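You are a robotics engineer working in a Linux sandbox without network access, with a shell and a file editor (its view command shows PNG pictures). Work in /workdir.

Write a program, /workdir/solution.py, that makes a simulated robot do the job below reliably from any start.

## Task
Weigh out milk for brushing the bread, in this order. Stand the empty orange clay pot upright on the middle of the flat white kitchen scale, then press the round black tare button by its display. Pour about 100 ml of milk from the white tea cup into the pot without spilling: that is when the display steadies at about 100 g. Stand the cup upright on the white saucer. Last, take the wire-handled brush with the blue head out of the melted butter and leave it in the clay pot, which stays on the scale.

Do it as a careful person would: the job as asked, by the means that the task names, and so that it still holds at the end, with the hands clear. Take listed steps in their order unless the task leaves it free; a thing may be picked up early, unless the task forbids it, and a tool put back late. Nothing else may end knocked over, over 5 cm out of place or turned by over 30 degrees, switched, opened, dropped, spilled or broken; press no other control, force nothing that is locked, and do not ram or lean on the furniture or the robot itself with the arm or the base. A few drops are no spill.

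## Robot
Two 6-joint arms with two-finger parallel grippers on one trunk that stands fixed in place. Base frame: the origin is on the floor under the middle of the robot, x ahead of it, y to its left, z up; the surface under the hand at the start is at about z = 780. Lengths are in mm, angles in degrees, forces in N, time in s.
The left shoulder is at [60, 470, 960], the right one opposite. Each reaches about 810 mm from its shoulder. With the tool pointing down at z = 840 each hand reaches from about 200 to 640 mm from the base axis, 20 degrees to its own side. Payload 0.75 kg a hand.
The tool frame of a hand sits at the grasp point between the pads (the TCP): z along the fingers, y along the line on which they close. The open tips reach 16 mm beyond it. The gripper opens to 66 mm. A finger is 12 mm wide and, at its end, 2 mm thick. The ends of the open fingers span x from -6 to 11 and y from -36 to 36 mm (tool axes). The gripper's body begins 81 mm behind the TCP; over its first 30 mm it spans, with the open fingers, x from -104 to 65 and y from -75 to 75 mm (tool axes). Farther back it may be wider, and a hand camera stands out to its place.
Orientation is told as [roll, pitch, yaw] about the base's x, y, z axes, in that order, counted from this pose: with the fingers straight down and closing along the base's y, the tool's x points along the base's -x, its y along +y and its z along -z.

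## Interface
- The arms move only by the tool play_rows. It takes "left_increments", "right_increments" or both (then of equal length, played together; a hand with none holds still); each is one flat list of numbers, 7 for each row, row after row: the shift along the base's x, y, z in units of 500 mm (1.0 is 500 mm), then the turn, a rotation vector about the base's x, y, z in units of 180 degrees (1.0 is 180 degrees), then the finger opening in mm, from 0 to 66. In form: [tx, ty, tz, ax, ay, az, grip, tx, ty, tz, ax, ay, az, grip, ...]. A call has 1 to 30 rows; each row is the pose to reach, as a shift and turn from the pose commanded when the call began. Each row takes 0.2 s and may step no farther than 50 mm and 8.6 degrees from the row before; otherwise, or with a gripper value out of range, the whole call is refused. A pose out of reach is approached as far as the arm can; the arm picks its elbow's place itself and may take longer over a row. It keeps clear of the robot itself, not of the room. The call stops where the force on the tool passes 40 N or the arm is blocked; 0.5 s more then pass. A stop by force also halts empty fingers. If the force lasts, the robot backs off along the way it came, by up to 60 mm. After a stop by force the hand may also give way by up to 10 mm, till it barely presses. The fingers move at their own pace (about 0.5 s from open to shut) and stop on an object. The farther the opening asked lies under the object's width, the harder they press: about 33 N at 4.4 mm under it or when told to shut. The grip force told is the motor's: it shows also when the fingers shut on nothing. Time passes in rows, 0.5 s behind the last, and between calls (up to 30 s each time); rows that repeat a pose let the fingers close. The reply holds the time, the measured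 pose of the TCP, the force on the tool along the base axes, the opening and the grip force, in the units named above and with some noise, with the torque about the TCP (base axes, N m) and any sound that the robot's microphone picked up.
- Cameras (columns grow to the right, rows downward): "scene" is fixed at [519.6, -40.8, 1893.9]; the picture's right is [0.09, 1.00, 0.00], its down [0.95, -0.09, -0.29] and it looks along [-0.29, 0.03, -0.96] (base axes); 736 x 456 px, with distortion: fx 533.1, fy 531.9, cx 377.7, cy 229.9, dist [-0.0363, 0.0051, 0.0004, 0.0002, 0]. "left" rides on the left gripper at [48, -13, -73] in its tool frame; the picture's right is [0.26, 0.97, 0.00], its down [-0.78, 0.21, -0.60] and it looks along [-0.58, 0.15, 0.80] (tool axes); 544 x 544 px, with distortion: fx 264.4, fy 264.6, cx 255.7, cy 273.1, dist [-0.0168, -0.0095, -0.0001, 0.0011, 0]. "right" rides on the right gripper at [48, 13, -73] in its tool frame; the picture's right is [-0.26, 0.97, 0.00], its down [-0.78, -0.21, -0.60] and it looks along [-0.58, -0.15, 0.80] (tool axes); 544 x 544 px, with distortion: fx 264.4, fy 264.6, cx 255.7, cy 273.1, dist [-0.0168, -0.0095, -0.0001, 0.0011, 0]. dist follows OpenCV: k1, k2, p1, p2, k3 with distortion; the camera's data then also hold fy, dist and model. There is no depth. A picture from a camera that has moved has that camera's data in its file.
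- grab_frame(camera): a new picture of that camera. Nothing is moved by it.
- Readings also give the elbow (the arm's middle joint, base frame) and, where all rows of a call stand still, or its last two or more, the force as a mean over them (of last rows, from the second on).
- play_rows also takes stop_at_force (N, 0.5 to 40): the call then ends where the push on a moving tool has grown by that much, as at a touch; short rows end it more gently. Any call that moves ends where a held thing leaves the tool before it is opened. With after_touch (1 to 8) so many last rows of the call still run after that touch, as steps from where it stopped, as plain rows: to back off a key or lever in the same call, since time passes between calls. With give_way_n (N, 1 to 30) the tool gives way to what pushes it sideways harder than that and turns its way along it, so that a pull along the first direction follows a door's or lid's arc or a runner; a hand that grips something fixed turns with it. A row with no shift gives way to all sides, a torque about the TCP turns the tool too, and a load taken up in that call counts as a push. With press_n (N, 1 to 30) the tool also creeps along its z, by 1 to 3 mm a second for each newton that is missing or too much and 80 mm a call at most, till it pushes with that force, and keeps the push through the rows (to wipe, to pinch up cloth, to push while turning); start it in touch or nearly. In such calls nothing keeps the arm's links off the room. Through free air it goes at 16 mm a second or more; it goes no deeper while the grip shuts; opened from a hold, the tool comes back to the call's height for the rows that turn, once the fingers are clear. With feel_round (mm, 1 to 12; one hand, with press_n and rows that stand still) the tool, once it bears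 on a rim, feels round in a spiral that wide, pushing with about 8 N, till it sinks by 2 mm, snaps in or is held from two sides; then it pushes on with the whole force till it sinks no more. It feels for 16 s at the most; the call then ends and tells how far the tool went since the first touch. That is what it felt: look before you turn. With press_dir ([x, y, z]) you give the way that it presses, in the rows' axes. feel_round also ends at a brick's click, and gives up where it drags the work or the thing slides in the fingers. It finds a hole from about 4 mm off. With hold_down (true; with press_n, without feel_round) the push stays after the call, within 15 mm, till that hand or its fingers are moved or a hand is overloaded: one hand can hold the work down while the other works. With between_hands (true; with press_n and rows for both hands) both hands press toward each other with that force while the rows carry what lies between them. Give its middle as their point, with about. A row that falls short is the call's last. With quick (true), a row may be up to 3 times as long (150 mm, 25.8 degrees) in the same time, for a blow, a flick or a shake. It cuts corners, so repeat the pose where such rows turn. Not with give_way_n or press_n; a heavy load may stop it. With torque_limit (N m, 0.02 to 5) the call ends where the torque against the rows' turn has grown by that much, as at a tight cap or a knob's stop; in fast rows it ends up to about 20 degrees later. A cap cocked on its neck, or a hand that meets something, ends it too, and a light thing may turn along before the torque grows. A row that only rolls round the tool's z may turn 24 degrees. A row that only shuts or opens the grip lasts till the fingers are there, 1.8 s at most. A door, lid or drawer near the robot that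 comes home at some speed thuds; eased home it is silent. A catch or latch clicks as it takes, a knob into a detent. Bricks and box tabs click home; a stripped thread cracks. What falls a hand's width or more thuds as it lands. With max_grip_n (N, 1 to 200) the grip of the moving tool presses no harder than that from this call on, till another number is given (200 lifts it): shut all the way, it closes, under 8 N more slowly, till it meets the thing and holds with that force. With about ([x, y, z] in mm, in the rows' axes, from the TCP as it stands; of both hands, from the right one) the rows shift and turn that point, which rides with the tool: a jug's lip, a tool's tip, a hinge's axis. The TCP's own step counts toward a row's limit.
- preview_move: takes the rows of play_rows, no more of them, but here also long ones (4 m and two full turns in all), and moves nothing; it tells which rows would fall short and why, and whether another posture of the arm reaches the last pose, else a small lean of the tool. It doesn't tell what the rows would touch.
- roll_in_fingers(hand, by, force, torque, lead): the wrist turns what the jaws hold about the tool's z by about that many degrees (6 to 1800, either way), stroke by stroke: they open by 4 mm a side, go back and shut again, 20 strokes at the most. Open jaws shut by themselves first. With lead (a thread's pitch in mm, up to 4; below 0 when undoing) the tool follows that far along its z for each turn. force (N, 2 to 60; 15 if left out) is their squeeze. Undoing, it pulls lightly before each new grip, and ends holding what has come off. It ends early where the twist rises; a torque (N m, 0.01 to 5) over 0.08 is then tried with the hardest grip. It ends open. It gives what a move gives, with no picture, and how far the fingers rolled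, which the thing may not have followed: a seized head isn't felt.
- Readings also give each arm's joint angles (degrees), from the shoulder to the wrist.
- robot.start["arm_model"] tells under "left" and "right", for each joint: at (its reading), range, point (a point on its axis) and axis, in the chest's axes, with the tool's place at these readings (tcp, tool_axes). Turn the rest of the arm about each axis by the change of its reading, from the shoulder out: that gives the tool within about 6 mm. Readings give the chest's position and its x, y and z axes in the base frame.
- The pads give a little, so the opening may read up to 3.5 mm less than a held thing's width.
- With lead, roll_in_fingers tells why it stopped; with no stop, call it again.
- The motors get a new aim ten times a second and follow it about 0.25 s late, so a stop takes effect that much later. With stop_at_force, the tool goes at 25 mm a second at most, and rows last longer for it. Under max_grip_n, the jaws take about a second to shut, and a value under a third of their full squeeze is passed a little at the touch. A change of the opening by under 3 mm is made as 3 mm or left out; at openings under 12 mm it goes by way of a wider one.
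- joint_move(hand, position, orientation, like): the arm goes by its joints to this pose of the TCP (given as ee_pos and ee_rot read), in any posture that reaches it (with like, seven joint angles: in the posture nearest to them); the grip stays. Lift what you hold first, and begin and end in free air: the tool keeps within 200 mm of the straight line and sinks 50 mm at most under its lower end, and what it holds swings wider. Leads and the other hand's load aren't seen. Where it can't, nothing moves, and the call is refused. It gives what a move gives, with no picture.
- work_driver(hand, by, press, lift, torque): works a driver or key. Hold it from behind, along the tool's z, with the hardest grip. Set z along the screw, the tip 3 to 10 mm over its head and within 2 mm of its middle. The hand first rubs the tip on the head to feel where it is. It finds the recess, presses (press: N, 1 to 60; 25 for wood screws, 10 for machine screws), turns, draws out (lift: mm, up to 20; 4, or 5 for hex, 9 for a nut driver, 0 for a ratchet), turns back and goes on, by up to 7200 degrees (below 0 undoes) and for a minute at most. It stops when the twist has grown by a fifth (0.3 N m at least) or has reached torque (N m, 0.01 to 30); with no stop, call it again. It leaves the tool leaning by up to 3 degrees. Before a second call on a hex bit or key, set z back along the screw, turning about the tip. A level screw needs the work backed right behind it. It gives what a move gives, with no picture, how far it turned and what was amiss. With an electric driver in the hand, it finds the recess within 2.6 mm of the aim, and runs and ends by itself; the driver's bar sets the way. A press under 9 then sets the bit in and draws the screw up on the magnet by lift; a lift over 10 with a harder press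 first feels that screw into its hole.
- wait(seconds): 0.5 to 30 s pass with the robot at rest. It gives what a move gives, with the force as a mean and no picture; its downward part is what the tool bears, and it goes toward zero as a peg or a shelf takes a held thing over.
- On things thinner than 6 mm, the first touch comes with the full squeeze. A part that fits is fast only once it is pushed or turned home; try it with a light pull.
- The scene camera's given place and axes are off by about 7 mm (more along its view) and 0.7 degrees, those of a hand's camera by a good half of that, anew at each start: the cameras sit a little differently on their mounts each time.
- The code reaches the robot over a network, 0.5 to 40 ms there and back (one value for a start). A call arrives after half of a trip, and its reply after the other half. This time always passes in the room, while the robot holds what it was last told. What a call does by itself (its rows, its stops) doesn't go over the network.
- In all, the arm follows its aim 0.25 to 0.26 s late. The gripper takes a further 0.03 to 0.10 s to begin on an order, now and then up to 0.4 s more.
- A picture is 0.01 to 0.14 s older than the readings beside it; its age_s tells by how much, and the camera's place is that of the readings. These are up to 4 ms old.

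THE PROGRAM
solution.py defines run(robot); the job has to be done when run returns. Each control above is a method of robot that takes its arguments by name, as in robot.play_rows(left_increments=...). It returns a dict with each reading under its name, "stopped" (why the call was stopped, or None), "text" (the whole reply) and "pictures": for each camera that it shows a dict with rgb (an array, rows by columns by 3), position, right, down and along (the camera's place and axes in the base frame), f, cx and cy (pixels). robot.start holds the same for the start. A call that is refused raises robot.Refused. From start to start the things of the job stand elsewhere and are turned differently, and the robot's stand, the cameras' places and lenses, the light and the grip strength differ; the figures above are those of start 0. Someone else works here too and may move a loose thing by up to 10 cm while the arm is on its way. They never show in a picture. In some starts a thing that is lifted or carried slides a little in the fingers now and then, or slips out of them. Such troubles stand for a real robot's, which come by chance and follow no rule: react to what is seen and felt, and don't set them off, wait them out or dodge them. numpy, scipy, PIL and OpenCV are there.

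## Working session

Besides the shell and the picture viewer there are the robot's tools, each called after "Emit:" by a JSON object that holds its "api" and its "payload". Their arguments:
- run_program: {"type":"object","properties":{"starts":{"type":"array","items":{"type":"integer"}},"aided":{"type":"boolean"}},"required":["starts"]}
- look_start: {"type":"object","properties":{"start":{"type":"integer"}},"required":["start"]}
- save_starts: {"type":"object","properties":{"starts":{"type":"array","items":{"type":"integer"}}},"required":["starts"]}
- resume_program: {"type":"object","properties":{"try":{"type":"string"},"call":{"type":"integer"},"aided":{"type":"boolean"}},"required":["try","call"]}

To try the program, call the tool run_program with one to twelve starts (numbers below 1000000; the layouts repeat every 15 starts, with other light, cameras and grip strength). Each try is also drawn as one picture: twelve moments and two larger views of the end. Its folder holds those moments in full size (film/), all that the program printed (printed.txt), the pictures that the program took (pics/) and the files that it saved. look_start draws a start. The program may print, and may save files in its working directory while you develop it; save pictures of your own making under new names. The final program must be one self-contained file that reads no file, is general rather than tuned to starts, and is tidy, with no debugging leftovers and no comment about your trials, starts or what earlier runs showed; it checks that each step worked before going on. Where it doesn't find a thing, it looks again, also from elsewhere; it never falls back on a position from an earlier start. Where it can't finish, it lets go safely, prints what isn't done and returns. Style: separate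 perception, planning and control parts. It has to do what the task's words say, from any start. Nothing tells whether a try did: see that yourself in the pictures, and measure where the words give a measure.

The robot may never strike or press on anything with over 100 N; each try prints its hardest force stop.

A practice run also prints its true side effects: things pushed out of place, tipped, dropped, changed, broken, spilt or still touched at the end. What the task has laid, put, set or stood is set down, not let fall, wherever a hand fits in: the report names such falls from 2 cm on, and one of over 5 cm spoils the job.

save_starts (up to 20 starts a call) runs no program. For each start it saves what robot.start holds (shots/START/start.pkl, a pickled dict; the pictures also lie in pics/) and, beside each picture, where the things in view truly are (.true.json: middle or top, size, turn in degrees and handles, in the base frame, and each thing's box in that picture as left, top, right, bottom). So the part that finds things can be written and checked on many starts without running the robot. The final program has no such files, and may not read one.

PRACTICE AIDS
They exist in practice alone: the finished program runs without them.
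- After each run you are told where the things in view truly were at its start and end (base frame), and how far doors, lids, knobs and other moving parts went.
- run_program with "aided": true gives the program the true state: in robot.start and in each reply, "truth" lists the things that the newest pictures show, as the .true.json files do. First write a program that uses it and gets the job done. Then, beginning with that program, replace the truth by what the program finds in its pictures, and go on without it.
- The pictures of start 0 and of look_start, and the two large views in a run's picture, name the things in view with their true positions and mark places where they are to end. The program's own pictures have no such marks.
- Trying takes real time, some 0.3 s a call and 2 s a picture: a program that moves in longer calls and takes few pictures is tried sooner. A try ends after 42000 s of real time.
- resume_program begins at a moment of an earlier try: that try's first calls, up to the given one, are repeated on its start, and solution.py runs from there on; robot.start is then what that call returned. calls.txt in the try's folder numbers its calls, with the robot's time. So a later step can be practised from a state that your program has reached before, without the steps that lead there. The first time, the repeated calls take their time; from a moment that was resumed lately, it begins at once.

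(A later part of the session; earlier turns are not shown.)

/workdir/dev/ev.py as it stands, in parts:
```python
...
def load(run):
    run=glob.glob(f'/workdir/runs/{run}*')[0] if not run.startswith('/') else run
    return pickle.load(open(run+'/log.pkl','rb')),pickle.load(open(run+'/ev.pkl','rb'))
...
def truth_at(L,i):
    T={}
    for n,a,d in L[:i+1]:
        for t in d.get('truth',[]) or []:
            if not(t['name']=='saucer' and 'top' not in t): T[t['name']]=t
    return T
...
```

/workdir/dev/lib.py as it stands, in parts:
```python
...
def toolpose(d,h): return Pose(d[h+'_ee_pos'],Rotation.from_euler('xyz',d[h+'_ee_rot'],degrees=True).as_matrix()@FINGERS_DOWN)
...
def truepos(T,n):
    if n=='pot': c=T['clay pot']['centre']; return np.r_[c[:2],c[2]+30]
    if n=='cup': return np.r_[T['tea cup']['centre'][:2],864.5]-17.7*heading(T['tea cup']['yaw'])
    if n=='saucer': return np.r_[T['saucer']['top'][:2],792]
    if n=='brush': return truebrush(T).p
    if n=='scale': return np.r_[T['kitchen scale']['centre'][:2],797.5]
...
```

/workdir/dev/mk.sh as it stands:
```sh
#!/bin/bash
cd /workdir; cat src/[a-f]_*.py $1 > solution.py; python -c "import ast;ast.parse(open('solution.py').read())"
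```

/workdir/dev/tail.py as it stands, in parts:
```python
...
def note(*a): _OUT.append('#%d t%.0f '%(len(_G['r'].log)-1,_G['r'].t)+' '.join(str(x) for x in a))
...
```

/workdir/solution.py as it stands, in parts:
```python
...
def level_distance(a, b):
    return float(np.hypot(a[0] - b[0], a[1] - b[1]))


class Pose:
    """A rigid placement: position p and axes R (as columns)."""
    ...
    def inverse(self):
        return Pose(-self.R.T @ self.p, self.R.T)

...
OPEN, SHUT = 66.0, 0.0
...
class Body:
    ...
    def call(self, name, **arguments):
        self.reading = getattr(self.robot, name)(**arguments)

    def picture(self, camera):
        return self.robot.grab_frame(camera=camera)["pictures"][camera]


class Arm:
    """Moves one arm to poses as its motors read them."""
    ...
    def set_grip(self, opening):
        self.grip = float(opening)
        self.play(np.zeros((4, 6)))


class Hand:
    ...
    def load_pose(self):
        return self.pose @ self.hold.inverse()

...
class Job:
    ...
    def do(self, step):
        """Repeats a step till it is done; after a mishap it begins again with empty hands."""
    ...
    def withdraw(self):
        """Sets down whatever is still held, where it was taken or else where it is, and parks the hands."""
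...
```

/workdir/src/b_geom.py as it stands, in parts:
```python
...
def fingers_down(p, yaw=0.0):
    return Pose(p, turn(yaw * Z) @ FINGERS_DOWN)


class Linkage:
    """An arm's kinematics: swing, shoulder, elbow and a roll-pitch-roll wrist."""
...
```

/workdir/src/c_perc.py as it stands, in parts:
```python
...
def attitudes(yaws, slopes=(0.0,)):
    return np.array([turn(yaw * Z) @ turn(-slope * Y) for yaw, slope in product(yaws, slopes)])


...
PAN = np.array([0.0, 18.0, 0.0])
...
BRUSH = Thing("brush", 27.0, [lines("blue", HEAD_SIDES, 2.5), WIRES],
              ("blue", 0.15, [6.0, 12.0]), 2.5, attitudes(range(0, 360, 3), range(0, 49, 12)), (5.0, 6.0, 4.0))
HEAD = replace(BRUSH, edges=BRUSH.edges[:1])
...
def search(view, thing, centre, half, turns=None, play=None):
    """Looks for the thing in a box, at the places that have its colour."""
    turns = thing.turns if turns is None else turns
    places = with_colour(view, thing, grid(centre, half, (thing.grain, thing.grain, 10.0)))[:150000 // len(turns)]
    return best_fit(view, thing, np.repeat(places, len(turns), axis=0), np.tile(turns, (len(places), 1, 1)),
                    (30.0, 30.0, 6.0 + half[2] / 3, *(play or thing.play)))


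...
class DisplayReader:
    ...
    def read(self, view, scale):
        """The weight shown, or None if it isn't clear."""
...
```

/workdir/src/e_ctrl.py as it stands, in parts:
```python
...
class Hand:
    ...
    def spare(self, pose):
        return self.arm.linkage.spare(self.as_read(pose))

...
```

View /workdir/view/a.png

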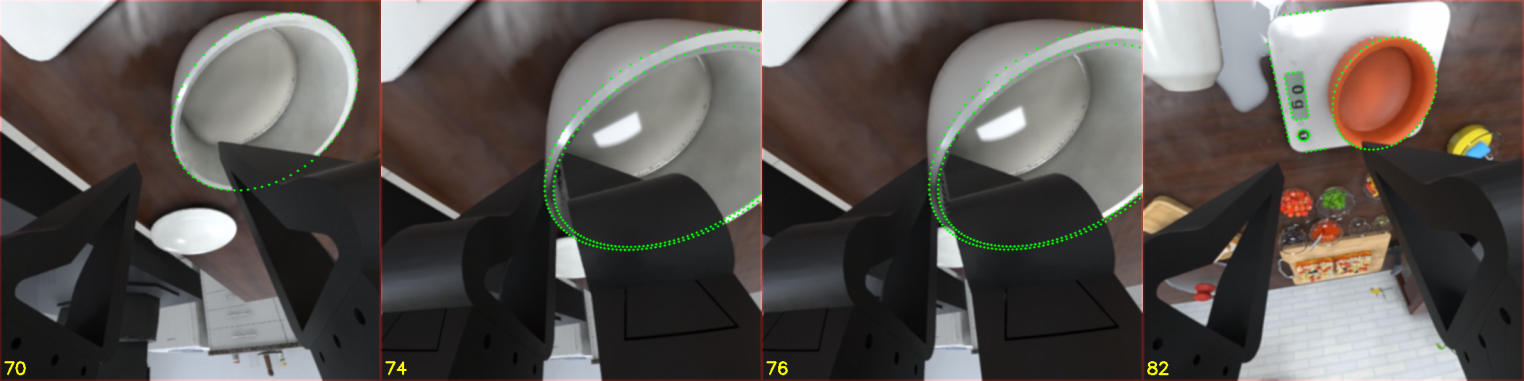

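```bash
cd /workdir && cat > dev/exp_lift.py <<'E'
import numpy as np
def run(robot):
    def show(d):
        c=[t for t in d.get('truth',[]) if t['name']=='tea cup']
        p=np.array(d['right_ee_pos'])
        print(d['time_s'],p,'w',d['right_grip_width'],d['right_finger_force'],c and ((np.array(c[0]['centre'])-p).round(1),c[0]['tilt'],c[0]['foot_top_z']),d['stopped'])
        return d['stopped']
    for k in range(14):
        d=robot.play_rows(right_increments=[0,0,4/500,0,0,0,0, 0,0,9/500,0,0,0,0])
        if show(d): break
E
cp dev/exp_lift.py solution.py
```

```text
(no output)
```

Emit:
{"api": "resume_program", "payload": {"try": "021_start106", "call": 76, "aided": true}}

```text
start 106: the program ran to its end; ended at 138 s after 9 calls; force stops 0; side effects: spilled 12 ml or g; something was spilt; picture: runs/022_start106/film.png
truly, at the start (base frame, mm): clay pot middle [261.0, 225.0, 812.0], turned -33.0 degrees; kitchen scale pan top [360.0, 18.0, 798.0], turned 0.0 degrees; kitchen scale tare button middle [415.0, -86.0, 799.0], slid to -0.0 (shut 0.0, open 2.0); tea cup middle [386.0, -204.0, 823.0], turned -106.0 degrees; saucer top [268.0, -375.0, 784.0], turned 179.0 degrees; basting brush middle [509.0, 250.0, 831.0], turned 44.0 degrees; kitchen scale middle [360.0, 0.0, 789.0], turned 0.0 degrees; parsley sprig middle [548.0, -40.0, 794.0], turned -103.0 degrees; parsley sprig middle [555.0, -56.0, 796.0], turned -53.0 degrees; parsley sprig middle [567.0, -49.0, 802.0], turned -27.0 degrees; parsley sprig middle [555.0, -36.0, 793.0], turned -105.0 degrees; diced tomato bowl middle [571.0, -128.0, 799.0], turned -90.0 degrees; parsley bowl middle [571.0, -43.0, 799.0], turned -90.0 degrees; parsley sprig middle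 [577.0, -65.0, 798.0], turned 14.0 degrees; parsley sprig middle [566.0, -24.0, 797.0], turned -170.0 degrees; parsley sprig middle [570.0, -43.0, 794.0], turned 112.0 degrees
truly, at the end (base frame, mm): clay pot middle [361.0, 12.0, 830.0], turned -35.0 degrees; kitchen scale pan top [360.0, 18.0, 798.0], turned 0.0 degrees; kitchen scale tare button middle [415.0, -86.0, 799.0], slid to -0.0 (shut 0.0, open 2.0); tea cup middle [342.0, -191.0, 823.0], turned -108.0 degrees; saucer top [268.0, -375.0, 784.0], turned 179.0 degrees; basting brush middle [509.0, 250.0, 831.0], turned 44.0 degrees; kitchen scale middle [360.0, 0.0, 789.0], turned 0.0 degrees; sweetcorn bowl middle [555.0, -206.0, 799.0], turned -90.0 degrees; saucer middle [268.0, -375.0, 788.0], turned 179.0 degrees; diced tomato bowl middle [571.0, -128.0, 799.0], turned -90.0 degrees; parsley bowl middle [571.0, -43.0, 799.0], turned -90.0 degrees; bell pepper bowl middle [535.0, 55.0, 799.0], turned -90.0 degrees; olive bowl middle [678.0, -154.0, 803.0], turned -90.0 degrees; bread slice middle [626.0, -376.0, 813.0]; pizza sauce bowl middle [670.0, -70.0, 799.0], turned -90.0 degrees; small spoon middle [682.0, -86.0, 806.0], turned -54.0 degrees
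truly, parts that move: kitchen scale tare button slides from 0 (shut) to 2 (open) mm: -0 at the start, -0 to 1.6 on the way, -0 at the end
130.8 [ 347.1 -185.   863.3] w 3.3 26.8 (array([ 32.9, -22. , -26.3]), 4, [790.0, 884.0]) None
131.7 [ 347.5 -184.7  873. ] w 3.3 26.9 (array([ 32.5, -22.3, -26. ]), 4, [800.0, 894.0]) None
132.6 [ 348.2 -183.9  880.5] w 3.3 26.9 (array([ 32.8, -22.1, -26.5]), 4, [807.0, 902.0]) None
133.5 [ 348.1 -183.8  890.4] w 3.3 26.7 (array([ 32.9, -22.2, -26.4]), 4, [817.0, 911.0]) None
134.4 [ 348.7 -183.7  899.6] w 3.3 26.9 (array([ 32.3, -22.3, -26.6]), 4, [826.0, 920.0]) None
135.4 [ 348.8 -183.7  908.2] w 3.3 27.0 (array([ 32.2, -22.3, -26.2]), 4, [835.0, 929.0]) None
136.3 [ 349.7 -182.7  916.9] w 3.3 26.9 (array([ 32.3, -22.3, -25.9]), 4, [844.0, 938.0]) None
137.2 [ 350.1 -182.1  929.6] w 11.0 0.1 (array([ 14.9, -15.9, -88.6]), 22, [783.0, 899.0]) None
138.1 [ 350.4 -181.6  932.3] w 0.0 21.7 (array([  -8.4,   -9.4, -109.3]), 0, [780.0, 865.0]) stopped in row 1 (right hand): the held thing left the tool; the commanded pose is now the measured one
```

```bash
cd /workdir && dev/mk.sh dev/tail.py && ls dev && cat dev/lib.py && tail -30 runs/013_start0/solution.py | cut -c1-200 && cat dev/reg.py
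```

```text
cal.pkl
cal0.py
cal1.py
cal2.py
cal_002_start0.pkl
d1.py
e1.py
e2.py
e3.py
e4.py
e5.py
e6.py
e7.py
ev.py
exp_lift.py
fr.py
fr2.py
fr3.py
g1.py
glyph.pkl
h1.py
h2.py
h3.py
h4.py
h5.py
h6.py
h7.py
h8.py
k1.py
k2.py
k3.py
k4.py
k5.py
kin.py
lag.py
lag2.py
lib.py
mk.sh
model.py
mont.py
p1.py
p2.py
p3.py
p4.py
p5.py
p6.py
p7.py
p8.py
p9.py
rec.py
reg.py
s1.py
sl.py
sm.py
t1.py
t2.py
t3.py
t4.py
t5.py
tail.py
tail_fault.py
v1.py
v2.py
xlib.py
import pickle,glob,time,sys,os
for f in('a_head','b_geom','c_perc'): exec(open(f'/workdir/src/{f}.py').read())
from mont import mont
np.set_printoptions(suppress=True,precision=1,linewidth=200,formatter={'float':lambda v:'%5.1f'%v})
SIDE={'left':1,'right':-1}
def toolpose(d,h): return Pose(d[h+'_ee_pos'],Rotation.from_euler('xyz',d[h+'_ee_rot'],degrees=True).as_matrix()@FINGERS_DOWN)
def shots(run):
    L=pickle.load(open(run+'/log.pkl','rb')); T={}; out=[]
    for i,(n,a,d) in enumerate(L):
        if 'left_ee_pos' in d: last=d
        for t in d.get('truth',[]) or []:
            if not(t['name']=='saucer' and 'top' not in t): T[t['name']]=t
        if n=='grab_frame':
            c=a['camera']; out.append(dict(i=i,cam=c,tag=d.get('tag'),pic=d['pictures'][c],T=dict(T),last=last))
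    return out
def SURVEY(): return sorted([r for r in glob.glob('/workdir/runs/01[01]_*') if r[-10:]!='010_start4'],key=lambda r:int(r.split('start')[-1]))
def truepos(T,n):
    if n=='pot': c=T['clay pot']['centre']; return np.r_[c[:2],c[2]+30]
    if n=='cup': return np.r_[T['tea cup']['centre'][:2],864.5]-17.7*heading(T['tea cup']['yaw'])
    if n=='saucer': return np.r_[T['saucer']['top'][:2],792]
    if n=='brush': return truebrush(T).p
    if n=='scale': return np.r_[T['kitchen scale']['centre'][:2],797.5]
def handview(s,B=np.eye(3),shift=np.zeros(3),hide=True):
    v=View(s['pic']); h=s['cam']; t=toolpose(s['last'],h); g=SIDE[h]; w=s['last'][h+'_grip_width']
    v.tool=Pose(t.p,B@t.R); v.pose=v.tool@(t.inverse()@v.pose).shifted(shift); v.tips=v.tool(fingertips(w,g))
    if hide: hide_fingers(v,v.tips,g)
    return v
def truebrush(T):
    b=T['basting brush']; return upright(b['centre'],b['yaw'])@Pose(R=turn(-b['tilt']*Y))@Pose([-40.5,0,0])
def draw(v,items,label='',mask=True):
    im=(v.rgb[...,::-1]*255).astype(np.uint8).copy()
    if mask: im[v.free==0,2]=np.minimum(im[v.free==0,2].astype(int)+60,255)
    for th,pose in items:
        for e in th.edges:
            for u in v.pixels(pose(e.points)): cv2.circle(im,tuple((u*8).round().astype(int).tolist()),10,(0,255,0),-1,cv2.LINE_AA,3)
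    cv2.putText(im,label,(5,im.shape[0]-10),0,.8,(0,255,255),2); return im
            s.truth[t['name']]=t
    def __getattr__(s,n):
        def f(**k):
            d=getattr(s.r,n)(**k); s.log.append((n,k,d)); s.upd(d)
            if d.get('stopped'): print('STOPPED',len(s.log)-1,d['stopped'])
            for l in d['text'].split('\n'):
                if not l.startswith(('left_','right_','time_s','chest','taken','left joints','right joints')): print('TEXT',len(s.log)-1,l)
            return d
        return f
    def save(s): pickle.dump(s.log,open('log.pkl','wb'))
def rep(a,goal=None,tag=''):
    d=a.reading;h=a.side
    print(tag,h,'#%d'%(len(a.robot.log)-1),'t',d['time_s'],'p',a.pose.p,'' if goal is None else 'err %s'%(-a.pose.gap_to(goal)).round(1),'F',d[h+'_force'],'T',d[h+'_wrist_torque'],'w',d[h+'_grip_width
np.set_printoptions(suppress=True,precision=1,linewidth=200)
def run(robot):
    r=Rec(robot); L=Arm(r,'left'); R=Arm(r,'right'); T=r.truth
    def pic(c,tag): d=r.grab_frame(camera=c); d['tag']=tag
    try:
        sc=np.r_[T['kitchen scale']['centre'][:2],798]
        R.move(fingers_down([300,-330,1020],30))
        g=fingers_down(sc+[0,85,16],-20)
        L.move(g.shifted(60*Z)); L.set_grip(0); L.move(g.shifted(8*Z),speed=40); L.move(g.shifted(1*Z),speed=40)
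        Rr=turn(5*Z)@turn(-15*Y)@FINGERS_DOWN
        R.move(Pose(sc+[-75,-90,125]-Rr@[48,13,-73],Rr)); pic('right','d')
        rs=np.random.RandomState(1)
        for k in range(34):
            dz=-.3 if k<12 else (.25 if (k-12)//5%2==0 else -.25)
            L.play([[0,0,dz,0,0,0]]); pic('right','d')
    finally: r.save()

# replays hand-camera searches with the present code and compares with the truth
from ev import *
def cupaxis(T): c=T['tea cup']; return np.r_[c['centre'][:2],c['centre'][2]+41.5]-17.7*heading(c['yaw'])
for pat in sys.argv[2:]:
  for run in sorted(glob.glob('/workdir/runs/'+pat)):
    L,E=load(run); out=[]
    for e in E:
        if e['f']!='search' or e['thing'] not in sys.argv[1].split(','): continue
        i=e['i']; cam=L[i][1]['camera']; a=e['args']
        if e['thing']=='brush' and len(a)>2: continue
        v=view_at(L,E,i,True); th=THINGS[e['thing']]; t0=time.time(); r=search(v,th,*a); t0=time.time()-t0
        old=e['res'] and e['res'][0]
        f=r and fit(v,th,r,(1,1,1,.1,.1,.1))
        d='same' if r and old is not None and np.abs(r.p-old).max()<2.5 else ('None' if not r and old is None else 'NEW %s old %s'%(r and r.p,old))
        out.append('%d:%s %s %s%s'%(i,th.name,d,'%.2f'%f.match if r else '',' %.0fs'%t0 if t0>1.5 else ''))
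    print(run.split('/')[-1],' | '.join(out))
```

```bash
cd /workdir/dev && python - <<'E'
from ev import *
L,E=load('021_start107')
st=L[0][2]
lk=Linkage(st['arm_model']['left'],np.array(st['chest position'])); print(lk.lengths,lk.shoulder,lk.limits)
for d in (500,540,560,580,600,620):
    print(d,[round(lk.spare(fingers_down(lk.shoulder*(1,1,0)+[d,0,z],0))) for z in (796,866)])
T={}
for i in range(len(L)): T=truth_at(L,i) if i==len(L)-1 else T
for k,v in T.items():
    if 'strip' not in k and 'sprig' not in k: print(k,v.get('centre'),v.get('size'))
E
```

```text
(np.float64(305.8532654721868), np.float64(299.99249990624764), np.float64(199.71564785965074)) [ 59.9 469.8 960.0] [[-175.0 175.0]
 [-104.0  70.0]
 [  2.0 178.0]
 [-175.0 175.0]
 [-105.0 126.0]
 [-175.0 175.0]]
500 [105, 95]
540 [65, 56]
560 [45, 36]
580 [25, 16]
600 [5, -3]
620 [-15, -23]
clay pot [362.0, 13.0, 830.0] [120.0, 117.0, 63.0]
kitchen scale pan None [146.0, 140.0]
kitchen scale tare button [415.0, -86.0, 799.0] None
tea cup [412.0, -362.0, 827.0] [122.0, 86.0, 85.0]
saucer None [69.0, 69.0]
basting brush [475.0, 185.0, 852.0] [148.0, 34.0, 9.0]
kitchen scale [360.0, 0.0, 789.0] [170.0, 220.0, 18.0]
melted butter bowl [480.0, 220.0, 802.0] [77.0, 75.0, 43.0]
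bell pepper bowl [535.0, 54.0, 799.0] [86.0, 84.0, 38.0]
parsley bowl [571.0, -43.0, 799.0] [86.0, 84.0, 38.0]
diced tomato bowl [571.0, -128.0, 799.0] [78.0, 77.0, 38.0]
sweetcorn bowl [555.0, -206.0, 799.0] [78.0, 77.0, 38.0]
bread slice [644.0, -358.0, 800.0] None
serving board [664.0, -344.0, 788.0] [118.0, 318.0, 16.0]
olive bowl [678.0, -155.0, 803.0] [68.0, 66.0, 46.0]
grated cheese bowl [632.0, 230.0, 807.0] [111.0, 108.0, 53.0]
chilli flake bowl [623.0, 118.0, 795.0] [57.0, 56.0, 30.0]
pan support [703.0, 466.0, 883.0] [173.0, 173.0, 32.0]
frying pan [764.0, 526.0, 929.0] [418.0, 243.0, 58.0]
gas stove [723.0, 482.0, 833.0] [315.0, 354.0, 107.0]
```

```bash
cd /workdir && python - <<'E'
import re
p='src/c_perc.py'; s=open(p).read()
s=s.replace("attitudes(range(0, 360, 3), range(0, 49, 12)), (5.0, 6.0, 4.0))","attitudes(range(0, 360, 3), range(-12, 85, 12)), (5.0, 6.0, 4.0))")
s=s.replace("[:150000 // len(turns)]","[:270000 // len(turns)]")
open(p,'w').write(s)
E
cat > dev/tail_drop.py <<'E'
# resumed just after the brush has been taken: forced drops on the way, then the real recovery
import os
_rs=np.random.RandomState(int(_time.time())%100000); _D={'left':DROPS,'rows':None}
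_play=Arm.play
def _pl(self,steps,**o):
    h=_G['job'].left
    if self.name=='left' and h.load and _D['left']>0 and not o and self.grip==SHUT:
        if _D['rows'] is None: _D['rows']=_rs.randint(12,42)
        if _D['rows']<len(steps) and level_distance(h.load_pose.p,h.scale(PAN))>60:
            g=np.where(np.arange(len(steps))>=_D['rows'],_rs.uniform(15,22),0); _D['rows']=None; _D['left']-=1
            rows=np.c_[np.array(steps)/[500,500,500,180,180,180],g]
            self.body.call('play_rows',left_increments=rows.ravel().tolist()); self.set_grip(SHUT); self.body.picture('scene')
            b=_G['r'].truth['basting brush']; note('FAULT',b['centre'],b['yaw'],b['tilt']); print('drop',b['centre'],b['yaw'],b['tilt']); return
        _D['rows']=max(_D['rows']-len(steps),0)
    _play(self,steps,**o)
Arm.play=_pl
def _run(r):
    r.start={**START,**r.start,'pictures':{c:dict(rgb=np.zeros((8,8,3),np.uint8),f=1,fy=1,cx=0,cy=0,dist=[0]*5,right=X,down=Y,along=Z,position=X) for c in('left','right')}}
    job=Job(r)
    for h in(job.left,job.right):
        s=STATE[h.name]; h.bias=np.array(s['bias']); h.level=s['level']; h.camera=Pose(*s['camera']); h.scale=Pose(*s['scale'])
    job.places={k:np.array(v) for k,v in STATE['places'].items()}
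    try: job.do(job.leave_brush_in_pot)
    except Unable as e: print('UNABLE',e)
    job.withdraw()
E
cat > dev/mkdrop.py <<'E'
# usage: mkdrop.py RUN DROPS -> builds solution.py for resuming before the brush step, prints the call
from ev import *
L,E=load(sys.argv[1]); i0=[e['i'] for e in E if e['f']=='search' and e['thing']=='brush' and L[e['i']][1]['camera']=='left'][0]
def rd(i):
    while 'left_ee_pos' not in L[i][2]: i-=1
    return L[i][2]
S={}
for h in('left','right'):
    e=[e for e in E if e['f']=='view' and e['hand']==h and e['i']<=i0][-1]; raw=toolpose(rd(e['i']),h); t=Pose(*e['tool']); c=t.inverse()@Pose(*e['cam'])
    S[h]=dict(bias=(t.R@raw.R.T).tolist(),level=float(t.p[2]-raw.p[2]),camera=(c.p.tolist(),c.R.tolist()),scale=tuple(x.tolist() for x in e['scale']))
T=truth_at(L,i0); S['places']={n:truepos(T,n).tolist() for n in('pot','brush')}
st={k:v for k,v in L[0][2].items() if k=='arm_model'}
os.system('/workdir/dev/mk.sh dev/tail.py')
open('/workdir/solution.py','a').write('\nSTATE=%r\nSTART=%r\nDROPS=%s\n'%(S,st,sys.argv[2])+open('/workdir/dev/tail_drop.py').read())
print('call',i0-2,L[i0-2][0])
E
cd dev && python mkdrop.py 021_start107 3
```

```text
call 124 play_rows
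```

Emit:
{"api": "resume_program", "payload": {"try": "021_start107", "call": 124, "aided": true}}

```text
start 107: the program ran to its end; ended at 427 s after 126 calls; force stops 0; side effects: none; picture: runs/023_start107/film.png
truly, at the start (base frame, mm): clay pot middle [299.0, 198.0, 812.0], turned 174.0 degrees; kitchen scale pan top [360.0, 18.0, 798.0], turned 0.0 degrees; kitchen scale tare button middle [415.0, -86.0, 799.0], slid to -0.0 (shut 0.0, open 2.0); tea cup middle [351.0, -190.0, 823.0], turned 150.0 degrees; saucer top [393.0, -371.0, 784.0], turned 108.0 degrees; basting brush middle [509.0, 250.0, 831.0], turned 44.0 degrees; kitchen scale middle [360.0, 0.0, 789.0], turned 0.0 degrees; bell pepper strip middle [504.0, 58.0, 811.0], turned 83.0 degrees; bell pepper strip middle [513.0, 36.0, 805.0], turned -47.0 degrees; parsley sprig middle [548.0, -40.0, 794.0], turned -103.0 degrees; parsley sprig middle [555.0, -57.0, 796.0], turned -53.0 degrees; bell pepper strip middle [511.0, 63.0, 803.0], turned -111.0 degrees; bell pepper strip middle [518.0, 57.0, 805.0], turned 66.0 degrees; bell pepper strip middle [521.0, 46.0, 800.0], turned 109.0 degrees; bell pepper strip middle [512.0, 75.0, 808.0], turned 56.0 degrees; parsley sprig middle [567.0, -49.0, 802.0], turned -27.0 degrees
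truly, at the end (base frame, mm): clay pot middle [347.0, 12.0, 830.0], turned 172.0 degrees; kitchen scale pan top [360.0, 18.0, 798.0], turned 0.0 degrees; kitchen scale tare button middle [415.0, -86.0, 799.0], slid to -0.0 (shut 0.0, open 2.0); tea cup middle [412.0, -362.0, 827.0], turned 33.0 degrees; saucer top [393.0, -371.0, 784.0], turned 108.0 degrees; basting brush middle [390.0, 20.0, 854.0], turned 6.0 degrees; saucer middle [393.0, -371.0, 788.0], turned 108.0 degrees
truly, parts that move: kitchen scale tare button slides from 0 (shut) to 2 (open) mm: -0 at the start, -0 to 1.5 on the way, -0 at the end
drop [475.0, 184.0, 828.0] 56.0 37
Trying again: the brush slipped out of the fingers.
drop [448.0, 185.0, 820.0] 60.0 151
Trying again: the brush slipped out of the fingers.
drop [528.0, 174.0, 810.0] 43.0 159
Trying again: the brush slipped out of the fingers.
```

```bash
cd /workdir && cut -c1-170 runs/023_start107/dev.txt | grep -v "set_grip left 44" ; cd dev; python - <<'E'
from ev import *
L,E=load('023_start107'); last=None
for i in range(len(L)):
    T=truth_at(L,i); c=T.get('clay pot',{}).get('centre')
    if c!=last: print(i,c,T.get('basting brush',{}).get('centre'),L[i][2].get('left_ee_pos'),L[i][2].get('left_ee_rot'))
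    last=c
E
```

```text
#2 t205 search pot err [2.0 0.8 -0.9] lean 0.1/0  0.1s
#3 t205 search brush None  0.0s
#5 t208 search brush err [6.8 1.9 1.6] lean 37.0/36  6.6s
#5 t208 choose the brush margin 17 cost 0.0
#8 t219 track brush err [5.1 4.9 -1.6] lean 35.5/36  0.1s
#10 t221 track brush err [4.6 4.4 -0.2] lean 34.7/36  0.1s
#12 t225 set_grip left 0.0 -> 6.8
#13 t225 slide brush true [0.0 0.0 0.0] seen [0.5 0.5 -2.1 -0.7 1.9 -1.5] w 6.8 err [4.8 4.2 -0.2] lean 34.7/36 z 807
#15 t227 slide brush true [-0.7 -0.1 -0.0] seen [0.5 0.5 -2.1 -0.7 1.9 -1.5] w 6.8 err [3.2 3.9 2.2] lean 32.5/36 z 817
#15 t227 choose the pot margin 13 cost 2.0
#17 t230 slide brush true [-0.8 -1.3 -0.0] seen [0.5 0.5 -2.1 -0.7 1.9 -1.5] w 6.8 err [2.3 4.6 2.2] lean 32.6/36 z 904
#19 t235 set_grip left 0.0 -> 0.0
#20 t235 FAULT [475.0, 184.0, 828.0] 56.0 37
#25 t247 search pot err [2.1 1.4 -0.7] lean 0.6/0  0.1s
#26 t247 search brush None  0.0s
#28 t250 search brush err [6.5 4.5 4.2] lean 41.4/37  5.5s
#30 t258 search brush err [5.4 2.2 0.5] lean 38.2/37  6.6s
#30 t258 choose the brush margin 22 cost 0.0
#33 t270 track brush err [3.1 5.8 -1.4] lean 35.7/37  0.1s
#35 t272 track brush err [2.5 4.7 1.5] lean 31.3/37  0.1s
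#37 t276 set_grip left 0.0 -> 5.9
#38 t276 slide brush true [0.0 0.0 0.0] seen [0.7 -0.2 -1.9 -2.2 0.6 -2.7] w 5.9 err [2.8 5.7 2.0] lean 31.3/36 z 803
#40 t278 slide brush true [-0.1 0.6 0.2] seen [0.7 -0.2 -1.9 -2.2 0.6 -2.7] w 5.9 err [3.5 4.6 4.2] lean 30.8/36 z 811
#40 t278 choose the pot margin 15 cost 1.2
#42 t281 slide brush true [-0.0 -0.5 0.3] seen [0.7 -0.2 -1.9 -2.2 0.6 -2.7] w 5.9 err [2.1 5.5 4.3] lean 30.8/36 z 900
#44 t286 set_grip left 0.0 -> 0.0
#45 t286 FAULT [448.0, 185.0, 820.0] 60.0 151
#50 t298 search pot err [2.2 0.8 -1.0] lean 0.1/0  0.1s
#51 t298 search brush None  0.0s
#53 t301 search brush err [-30.7 -58.8 -0.3] lean 25.8/151  6.6s
#53 t301 choose the brush margin 27 cost 0.0
#56 t313 track brush err [-32.5 -55.6 1.1] lean 24.2/151  0.1s
#58 t314 track brush err [-31.9 -55.9 2.1] lean 24.9/151  0.1s
#63 t323 set_grip left 0.0 -> 8.9
#64 t323 slide brush true [0.0 0.0 0.0] seen [1.0 -0.6 -0.3 0.9 0.6 -0.0] w 8.9 err [-32.0 -55.2 3.5] lean 24.9/152 z 799
#66 t325 slide brush true [-1.4 -0.2 -0.6] seen [1.0 -0.6 -0.3 0.9 0.6 -0.0] w 8.9 err [-33.5 -57.0 3.2] lean 24.4/152 z 800
#66 t325 choose the pot margin 12 cost 3.1
#68 t328 slide brush true [-0.4 -0.9 -0.3] seen [1.0 -0.6 -0.3 0.9 0.6 -0.0] w 8.9 err [-34.9 -55.1 3.6] lean 24.3/152 z 875
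#70 t330 slide brush true [-1.3 -1.2 0.6] seen [1.0 -0.6 -0.3 0.9 0.6 -0.0] w 8.9 err [-35.5 -55.8 4.5] lean 24.3/152 z 903
#71 t334 TEXT heard: thud
#72 t335 set_grip left 0.0 -> 0.0
#73 t335 FAULT [528.0, 174.0, 810.0] 43.0 159
#78 t348 search pot err [2.3 0.7 -0.9] lean 0.2/0  0.1s
#79 t348 search brush None  0.0s
#81 t350 search brush err [-47.7 -49.1 -2.0] lean 11.9/159  6.8s
#83 t359 search brush err [-51.0 -50.5 2.5] lean 20.1/159  6.5s
#83 t359 choose the brush margin 6 cost 8.0
#86 t370 track brush err [-48.8 -43.6 -5.2] lean 21.3/159  0.1s
#88 t372 track brush err [-50.0 -44.0 -4.9] lean 22.8/159  0.1s
#93 t380 set_grip left 0.0 -> 6.7
#94 t380 slide brush true [0.0 0.0 0.0] seen [0.7 -0.2 -2.6 -0.1 0.8 0.4] w 6.7 err [-48.2 -40.1 -4.6] lean 22.8/160 z 795
#96 t382 slide brush true [-0.9 -0.1 0.3] seen [0.7 -0.2 -2.6 -0.1 0.8 0.4] w 6.7 err [-51.1 -41.4 -2.8] lean 21.3/161 z 801
#96 t382 choose the pot margin 15 cost 0.4
#98 t386 slide brush true [2.2 -0.1 24.3] seen [0.1 -3.5 -2.5 -0.2 0.5 -2.0] w 6.8 err [-44.1 -35.4 40.8] lean 21.3/125 z 837
#100 t388 slide brush true [2.4 0.4 24.1] seen [2.5 -3.9 29.9 -0.1 -15.7 -3.6] w 6.8 err [-40.8 -37.7 40.8] lean 21.6/125 z 864
#102 t390 slide brush true [2.4 -0.1 24.0] seen [2.5 -3.9 29.9 -0.1 -15.7 -3.6] w 6.8 err [-34.2 -30.5 9.7] lean 37.9/125 z 904
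#104 t393 slide brush true [1.7 -0.7 24.7] seen [2.9 -2.5 33.5 -0.6 -16.2 -3.3] w 6.8 err [-44.7 -17.0 10.1] lean 36.8/126 z 898
#106 t397 slide brush true [1.5 -1.6 25.3] seen [2.9 -2.5 33.5 -0.6 -16.2 -3.3] w 6.8 err [-49.2 1.1 6.8] lean 35.7/128 z 902
#108 t399 slide brush true [2.1 -1.5 25.9] seen [2.9 -2.5 33.5 -0.6 -16.2 -3.3] w 6.8 err [-48.2 5.9 7.3] lean 36.4/128 z 905
#109 t399 track pot err [4.0 3.7 -1.1] lean 0.4/0  0.1s
#109 t399 choose the pot margin 15 cost 4.3
#111 t402 slide brush true [2.0 -0.6 25.9] seen [2.9 -2.5 33.5 -0.6 -16.2 -3.3] w 6.8 err [-50.5 -3.6 5.4] lean 37.1/132 z 890
#115 t408 slide brush true [2.1 -1.1 25.9] seen [2.9 -2.5 33.5 -0.6 -16.2 -3.3] w 6.8 err [-50.3 -3.2 5.2] lean 37.3/132 z 835
#124 t422 search pot err [2.2 1.4 -1.3] lean 0.3/0  0.1s
#125 t422 search brush err [-56.7 -5.9 -4.8] lean 37.3/141  0.1s
0 [362.0, 13.0, 830.0] [509.0, 250.0, 831.0] [347.5, 58.5, 1039.6] [-5.5, -13.1, -37.6]
117 [360.0, 12.0, 830.0] [398.0, 20.0, 861.0] [441.1, 26.9, 892.5] [-11.4, -17.9, 3.7]
118 [348.0, 11.0, 830.0] [389.0, 20.0, 858.0] [434.1, 26.4, 887.2] [-10.7, -16.7, 4.0]
119 [347.0, 12.0, 830.0] [389.0, 19.0, 857.0] [434.2, 24.9, 886.1] [-10.4, -16.9, 2.8]
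```

```bash
cd /workdir/dev && python ev.py 023_start107 96,98,100,108,111,115 3 0.9
```

```text
(no output)
```

View /workdir/view/a.png

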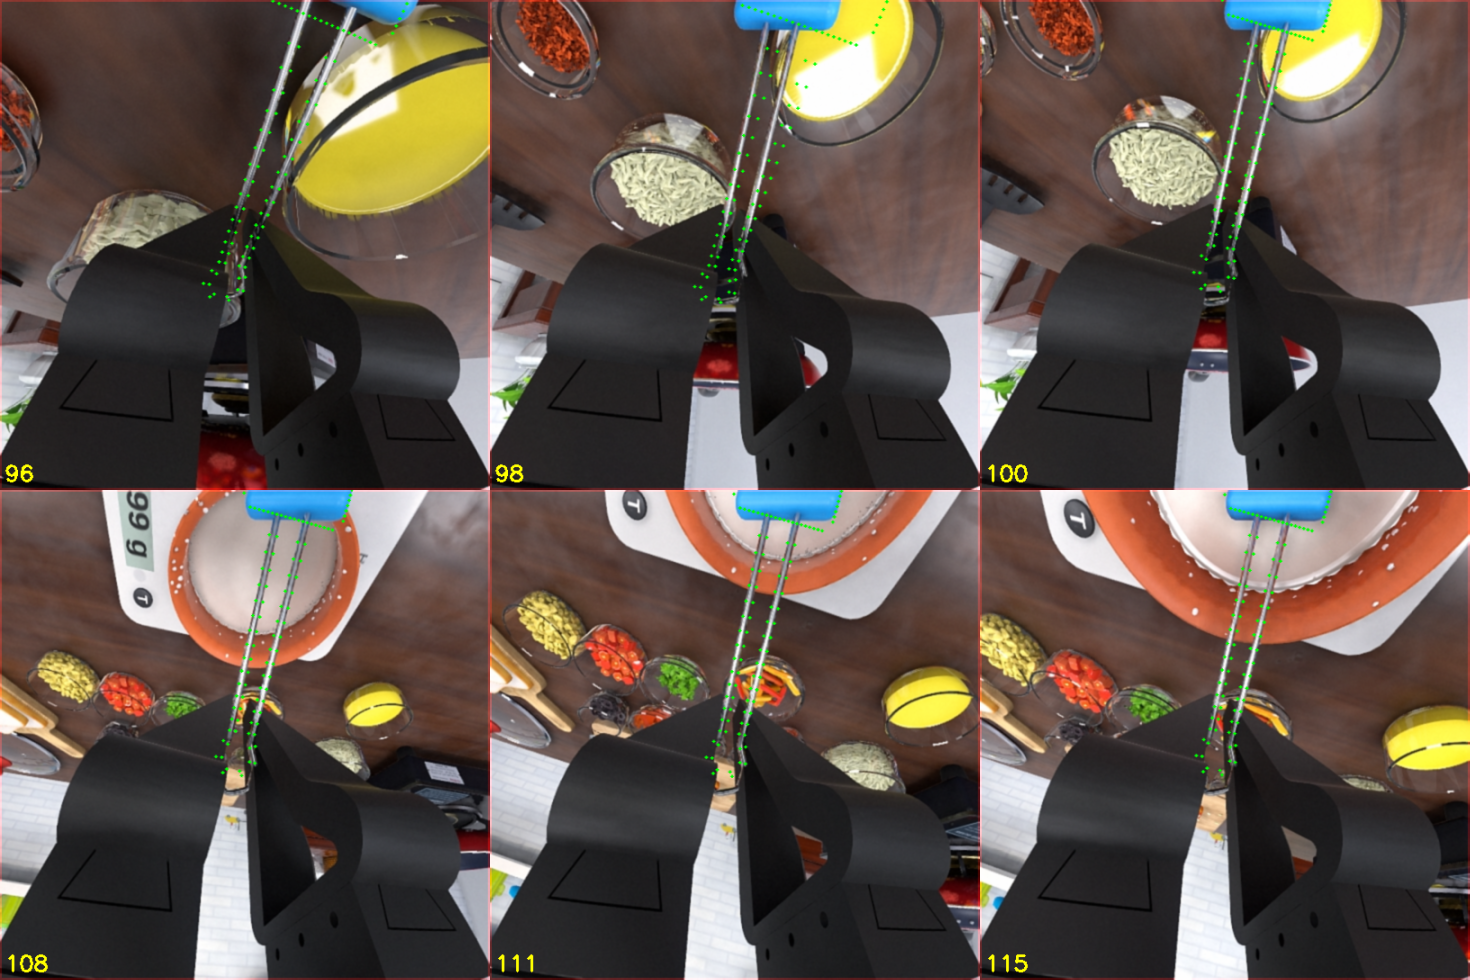

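Emit:
{"api": "resume_program", "payload": {"try": "021_start107", "call": 124, "aided": true}}

```text
start 107: the program ran to its end; ended at 415 s after 119 calls; force stops 0; side effects: none; picture: runs/024_start107/film.png
truly, at the start (base frame, mm): clay pot middle [299.0, 198.0, 812.0], turned 174.0 degrees; kitchen scale pan top [360.0, 18.0, 798.0], turned 0.0 degrees; kitchen scale tare button middle [415.0, -86.0, 799.0], slid to -0.0 (shut 0.0, open 2.0); tea cup middle [351.0, -190.0, 823.0], turned 150.0 degrees; saucer top [393.0, -371.0, 784.0], turned 108.0 degrees; basting brush middle [509.0, 250.0, 831.0], turned 44.0 degrees; kitchen scale middle [360.0, 0.0, 789.0], turned 0.0 degrees; bell pepper strip middle [504.0, 58.0, 811.0], turned 83.0 degrees; bell pepper strip middle [513.0, 36.0, 805.0], turned -47.0 degrees; parsley sprig middle [548.0, -40.0, 794.0], turned -103.0 degrees; parsley sprig middle [555.0, -57.0, 796.0], turned -53.0 degrees; bell pepper strip middle [511.0, 63.0, 803.0], turned -111.0 degrees; bell pepper strip middle [518.0, 57.0, 805.0], turned 66.0 degrees; bell pepper strip middle [521.0, 46.0, 800.0], turned 109.0 degrees; bell pepper strip middle [512.0, 75.0, 808.0], turned 56.0 degrees; parsley sprig middle [567.0, -49.0, 802.0], turned -27.0 degrees
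truly, at the end (base frame, mm): clay pot middle [362.0, 13.0, 830.0], turned 175.0 degrees; kitchen scale pan top [360.0, 18.0, 798.0], turned 0.0 degrees; kitchen scale tare button middle [415.0, -86.0, 799.0], slid to -0.0 (shut 0.0, open 2.0); tea cup middle [412.0, -362.0, 827.0], turned 33.0 degrees; saucer top [393.0, -371.0, 784.0], turned 108.0 degrees; basting brush middle [402.0, 21.0, 852.0], turned 8.0 degrees; saucer middle [393.0, -371.0, 788.0], turned 108.0 degrees
truly, parts that move: kitchen scale tare button slides from 0 (shut) to 2 (open) mm: -0 at the start, -0 to -0 on the way, -0 at the end
drop [501.0, 253.0, 828.0] 58.0 33
Trying again: the brush slipped out of the fingers.
drop [431.0, 142.0, 815.0] 76.0 10
Trying again: the brush slipped out of the fingers.
drop [427.0, 145.0, 796.0] 77.0 11
Trying again: the brush slipped out of the fingers.
```

Emit:
{"api": "resume_program", "payload": {"try": "021_start107", "call": 124, "aided": true}}

```text
start 107: the program ran to its end; ended at 393 s after 110 calls; force stops 0; side effects: none; picture: runs/025_start107/film.png
truly, at the start (base frame, mm): clay pot middle [299.0, 198.0, 812.0], turned 174.0 degrees; kitchen scale pan top [360.0, 18.0, 798.0], turned 0.0 degrees; kitchen scale tare button middle [415.0, -86.0, 799.0], slid to -0.0 (shut 0.0, open 2.0); tea cup middle [351.0, -190.0, 823.0], turned 150.0 degrees; saucer top [393.0, -371.0, 784.0], turned 108.0 degrees; basting brush middle [509.0, 250.0, 831.0], turned 44.0 degrees; kitchen scale middle [360.0, 0.0, 789.0], turned 0.0 degrees; bell pepper strip middle [504.0, 58.0, 811.0], turned 83.0 degrees; bell pepper strip middle [513.0, 36.0, 805.0], turned -47.0 degrees; parsley sprig middle [548.0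, -40.0, 794.0], turned -103.0 degrees; parsley sprig middle [555.0, -57.0, 796.0], turned -53.0 degrees; bell pepper strip middle [511.0, 63.0, 803.0], turned -111.0 degrees; bell pepper strip middle [518.0, 57.0, 805.0], turned 66.0 degrees; bell pepper strip middle [521.0, 46.0, 800.0], turned 109.0 degrees; bell pepper strip middle [512.0, 75.0, 808.0], turned 56.0 degrees; parsley sprig middle [567.0, -49.0, 802.0], turned -27.0 degrees
truly, at the end (base frame, mm): clay pot middle [362.0, 13.0, 830.0], turned 175.0 degrees; kitchen scale pan top [360.0, 18.0, 798.0], turned 0.0 degrees; kitchen scale tare button middle [415.0, -86.0, 799.0], slid to -0.0 (shut 0.0, open 2.0); tea cup middle [412.0, -362.0, 827.0], turned 33.0 degrees; saucer top [393.0, -371.0, 784.0], turned 108.0 degrees; basting brush middle [374.0, 50.0, 851.0], turned 68.0 degrees; saucer middle [393.0, -371.0, 788.0], turned 108.0 degrees
truly, parts that move: kitchen scale tare button slides from 0 (shut) to 2 (open) mm: -0 at the start, -0 to -0 on the way, -0 at the end
drop [507.0, 250.0, 830.0] 51.0 35
Trying again: the brush slipped out of the fingers.
drop [503.0, 251.0, 828.0] 51.0 33
Trying again: the brush slipped out of the fingers.
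drop [501.0, 250.0, 827.0] 51.0 33
Trying again: the brush slipped out of the fingers.
```

Emit:
{"api": "resume_program", "payload": {"try": "021_start107", "call": 124, "aided": true}}

```text
start 107: the program ran to its end; ended at 443 s after 136 calls; force stops 4, the hardest at 47 N; side effects: none; picture: runs/026_start107/film.png
truly, at the start (base frame, mm): clay pot middle [299.0, 198.0, 812.0], turned 174.0 degrees; kitchen scale pan top [360.0, 18.0, 798.0], turned 0.0 degrees; kitchen scale tare button middle [415.0, -86.0, 799.0], slid to -0.0 (shut 0.0, open 2.0); tea cup middle [351.0, -190.0, 823.0], turned 150.0 degrees; saucer top [393.0, -371.0, 784.0], turned 108.0 degrees; basting brush middle [509.0, 250.0, 831.0], turned 44.0 degrees; kitchen scale middle [360.0, 0.0, 789.0], turned 0.0 degrees; bell pepper strip middle [504.0, 58.0, 811.0], turned 83.0 degrees; bell pepper strip middle [513.0, 36.0, 805.0], turned -47.0 degrees; parsley sprig middle [548.0, -40.0, 794.0], turned -103.0 degrees; parsley sprig middle [555.0, -57.0, 796.0], turned -53.0 degrees; bell pepper strip middle [511.0, 63.0, 803.0], turned -111.0 degrees; bell pepper strip middle [518.0, 57.0, 805.0], turned 66.0 degrees; bell pepper strip middle [521.0, 46.0, 800.0], turned 109.0 degrees; bell pepper strip middle [512.0, 75.0, 808.0], turned 56.0 degrees; parsley sprig middle [567.0, -49.0, 802.0], turned -27.0 degrees
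truly, at the end (base frame, mm): clay pot middle [362.0, 13.0, 830.0], turned 175.0 degrees; kitchen scale pan top [360.0, 18.0, 798.0], turned 0.0 degrees; kitchen scale tare button middle [415.0, -86.0, 799.0], slid to -0.0 (shut 0.0, open 2.0); tea cup middle [412.0, -362.0, 827.0], turned 33.0 degrees; saucer top [393.0, -371.0, 784.0], turned 108.0 degrees; basting brush middle [401.0, 13.0, 852.0], turned -1.0 degrees; saucer middle [393.0, -371.0, 788.0], turned 108.0 degrees
truly, parts that move: kitchen scale tare button slides from 0 (shut) to 2 (open) mm: -0 at the start, -0 to -0 on the way, -0 at the end
drop [496.0, 259.0, 830.0] 61.0 145
Trying again: the brush slipped out of the fingers.
drop [426.0, 218.0, 784.0] 69.0 0
Trying again: the brush slipped out of the fingers.
Trying again: the left arm is blocked.
drop [427.0, 225.0, 784.0] 67.0 0
Trying again: the brush slipped out of the fingers.
```

Emit:
{"api": "resume_program", "payload": {"try": "021_start107", "call": 124, "aided": true}}

```text
start 107: the program ran to its end; ended at 322 s after 69 calls; force stops 0; side effects: none; picture: runs/027_start107/film.png
truly, at the start (base frame, mm): clay pot middle [299.0, 198.0, 812.0], turned 174.0 degrees; kitchen scale pan top [360.0, 18.0, 798.0], turned 0.0 degrees; kitchen scale tare button middle [415.0, -86.0, 799.0], slid to -0.0 (shut 0.0, open 2.0); tea cup middle [351.0, -190.0, 823.0], turned 150.0 degrees; saucer top [393.0, -371.0, 784.0], turned 108.0 degrees; basting brush middle [509.0, 250.0, 831.0], turned 44.0 degrees; kitchen scale middle [360.0, 0.0, 789.0], turned 0.0 degrees; bell pepper strip middle [504.0, 58.0, 811.0], turned 83.0 degrees; bell pepper strip middle [513.0, 36.0, 805.0], turned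 -47.0 degrees; parsley sprig middle [548.0, -40.0, 794.0], turned -103.0 degrees; parsley sprig middle [555.0, -57.0, 796.0], turned -53.0 degrees; bell pepper strip middle [511.0, 63.0, 803.0], turned -111.0 degrees; bell pepper strip middle [518.0, 57.0, 805.0], turned 66.0 degrees; bell pepper strip middle [521.0, 46.0, 800.0], turned 109.0 degrees; bell pepper strip middle [512.0, 75.0, 808.0], turned 56.0 degrees; parsley sprig middle [567.0, -49.0, 802.0], turned -27.0 degrees
truly, at the end (base frame, mm): clay pot middle [362.0, 13.0, 830.0], turned 175.0 degrees; kitchen scale pan top [360.0, 18.0, 798.0], turned 0.0 degrees; kitchen scale tare button middle [415.0, -86.0, 799.0], slid to -0.0 (shut 0.0, open 2.0); tea cup middle [412.0, -362.0, 827.0], turned 33.0 degrees; saucer top [393.0, -371.0, 784.0], turned 108.0 degrees; basting brush middle [395.0, -7.0, 851.0], turned -31.0 degrees; saucer middle [393.0, -371.0, 788.0], turned 108.0 degrees
truly, parts that move: kitchen scale tare button slides from 0 (shut) to 2 (open) mm: -0 at the start, -0 to -0 on the way, -0 at the end
drop [449.0, 144.0, 816.0] 61.0 11
Trying again: the brush slipped out of the fingers.
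```

```bash
cd /workdir; awk '/FAULT \[426/,/FAULT \[427/' runs/026_start107/dev.txt | cut -c1-190 | grep -v "set_grip left 44"; cd dev; python - <<'E'
from ev import *
L,E=load('026_start107')
for i in range(len(L)):
    n,a,d=L[i]
    if n=='play_rows' and d['stopped']:
        for j in (i-1,i):
            if L[j][0]=='play_rows': print(j,L[j][2]['left_ee_pos'],L[j][2]['left_ee_rot'],L[j][2]['left_force'],L[j][2]['left_joint angles'],str(L[j][2]['stopped'])[:90])
E
```

```text
#46 t280 FAULT [426.0, 218.0, 784.0] 69.0 0
#51 t292 search pot err [2.5 0.9 -1.2] lean 0.3/0  0.1s
#52 t292 search brush None  0.0s
#54 t295 search brush err [4.7 2.5 0.7] lean 3.2/0  0.5s
#56 t298 search brush err [3.9 3.1 1.7] lean 1.4/0  5.5s
#56 t298 choose the brush margin 30 cost 0.0
#59 t309 track brush err [2.8 5.0 1.6] lean 1.0/0  0.1s
#61 t311 track brush err [2.6 4.8 0.2] lean 1.6/0  0.1s
#62 t312 TEXT stopped in row 6 (left hand): the force on the tool passed its limit at 47 N (the readings are from after the stop); the commanded pose is now the mea
#63 t315 TEXT stopped in row 11 (left hand): the force on the tool passed its limit at 46 N (the readings are from after the stop); the commanded pose is now the me
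#64 t318 TEXT stopped in row 12 (left hand): the force on the tool passed its limit at 40 N (the readings are from after the stop); the commanded pose is now the me
#65 t321 TEXT stopped in row 12 (left hand): the force on the tool passed its limit at 40 N (the readings are from after the stop); the commanded pose is now the me
#69 t331 search pot err [2.2 0.6 -0.5] lean 0.1/0  0.1s
#70 t331 search brush None  0.0s
#72 t334 search brush err [3.9 2.6 1.5] lean 1.0/0  5.2s
#72 t334 choose the brush margin 30 cost 0.0
#75 t345 track brush err [2.4 4.8 1.2] lean 1.9/0  0.1s
#77 t347 track brush err [2.5 4.8 1.0] lean 2.3/0  0.1s
#82 t356 land z 798.2 F [-13.3, 10.5, 8.1] true None
#83 t358 set_grip left 0.0 -> 9.9
#84 t358 slide brush true [0.0 0.0 0.0] seen [1.3 0.9 -1.6 -1.7 1.6 -0.5] w 9.9 err [3.8 5.1 -0.0] lean 2.3/0 z 785
#86 t360 slide brush true [0.6 0.0 0.9] seen [1.3 0.9 -1.6 -1.7 1.6 -0.5] w 9.9 err [2.7 4.7 3.1] lean 1.7/1 z 792
#86 t360 choose the pot margin 13 cost 0.6
#88 t363 slide brush true [0.6 -0.6 1.4] seen [1.3 0.9 -1.6 -1.7 1.6 -0.5] w 9.9 err [2.1 4.9 3.6] lean 1.7/1 z 882
#89 t365 TEXT heard: thud
#90 t367 set_grip left 0.0 -> 0.0
#91 t367 FAULT [427.0, 225.0, 784.0] 67.0 0
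62 [449.5, 256.7, 837.2] [-4.3, 2.1, 71.9] [-7.7, 3.1, -0.2] [28.1, 25.1, 0.0, 99.5, 1.7, 50.8, 99.0] stopped in row 6 (left hand): the force on the tool passed its limit at 47 N (the readings
62 [449.5, 256.7, 837.2] [-4.3, 2.1, 71.9] [-7.7, 3.1, -0.2] [28.1, 25.1, 0.0, 99.5, 1.7, 50.8, 99.0] stopped in row 6 (left hand): the force on the tool passed its limit at 47 N (the readings
63 [454.1, 254.3, 836.3] [-6.2, 2.2, 72.3] [-4.6, 2.7, 1.7] [28.2, 25.1, 0.0, 99.9, 1.4, 48.6, 99.7] stopped in row 11 (left hand): the force on the tool passed its limit at 46 N (the reading
63 [454.1, 254.3, 836.3] [-6.2, 2.2, 72.3] [-4.6, 2.7, 1.7] [28.2, 25.1, 0.0, 99.9, 1.4, 48.6, 99.7] stopped in row 11 (left hand): the force on the tool passed its limit at 46 N (the reading
64 [454.8, 253.7, 836.3] [-6.5, 2.2, 72.1] [-5.5, 2.9, 0.7] [28.3, 25.0, 0.0, 100.0, 1.4, 48.2, 99.6] stopped in row 12 (left hand): the force on the tool passed its limit at 40 N (the reading
64 [454.8, 253.7, 836.3] [-6.5, 2.2, 72.1] [-5.5, 2.9, 0.7] [28.3, 25.0, 0.0, 100.0, 1.4, 48.2, 99.6] stopped in row 12 (left hand): the force on the tool passed its limit at 40 N (the reading
65 [455.8, 253.3, 836.0] [-7.0, 2.2, 72.0] [-5.5, 3.5, 0.2] [28.2, 25.0, 0.0, 100.2, 1.4, 47.6, 99.5] stopped in row 12 (left hand): the force on the tool passed its limit at 40 N (the reading
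```

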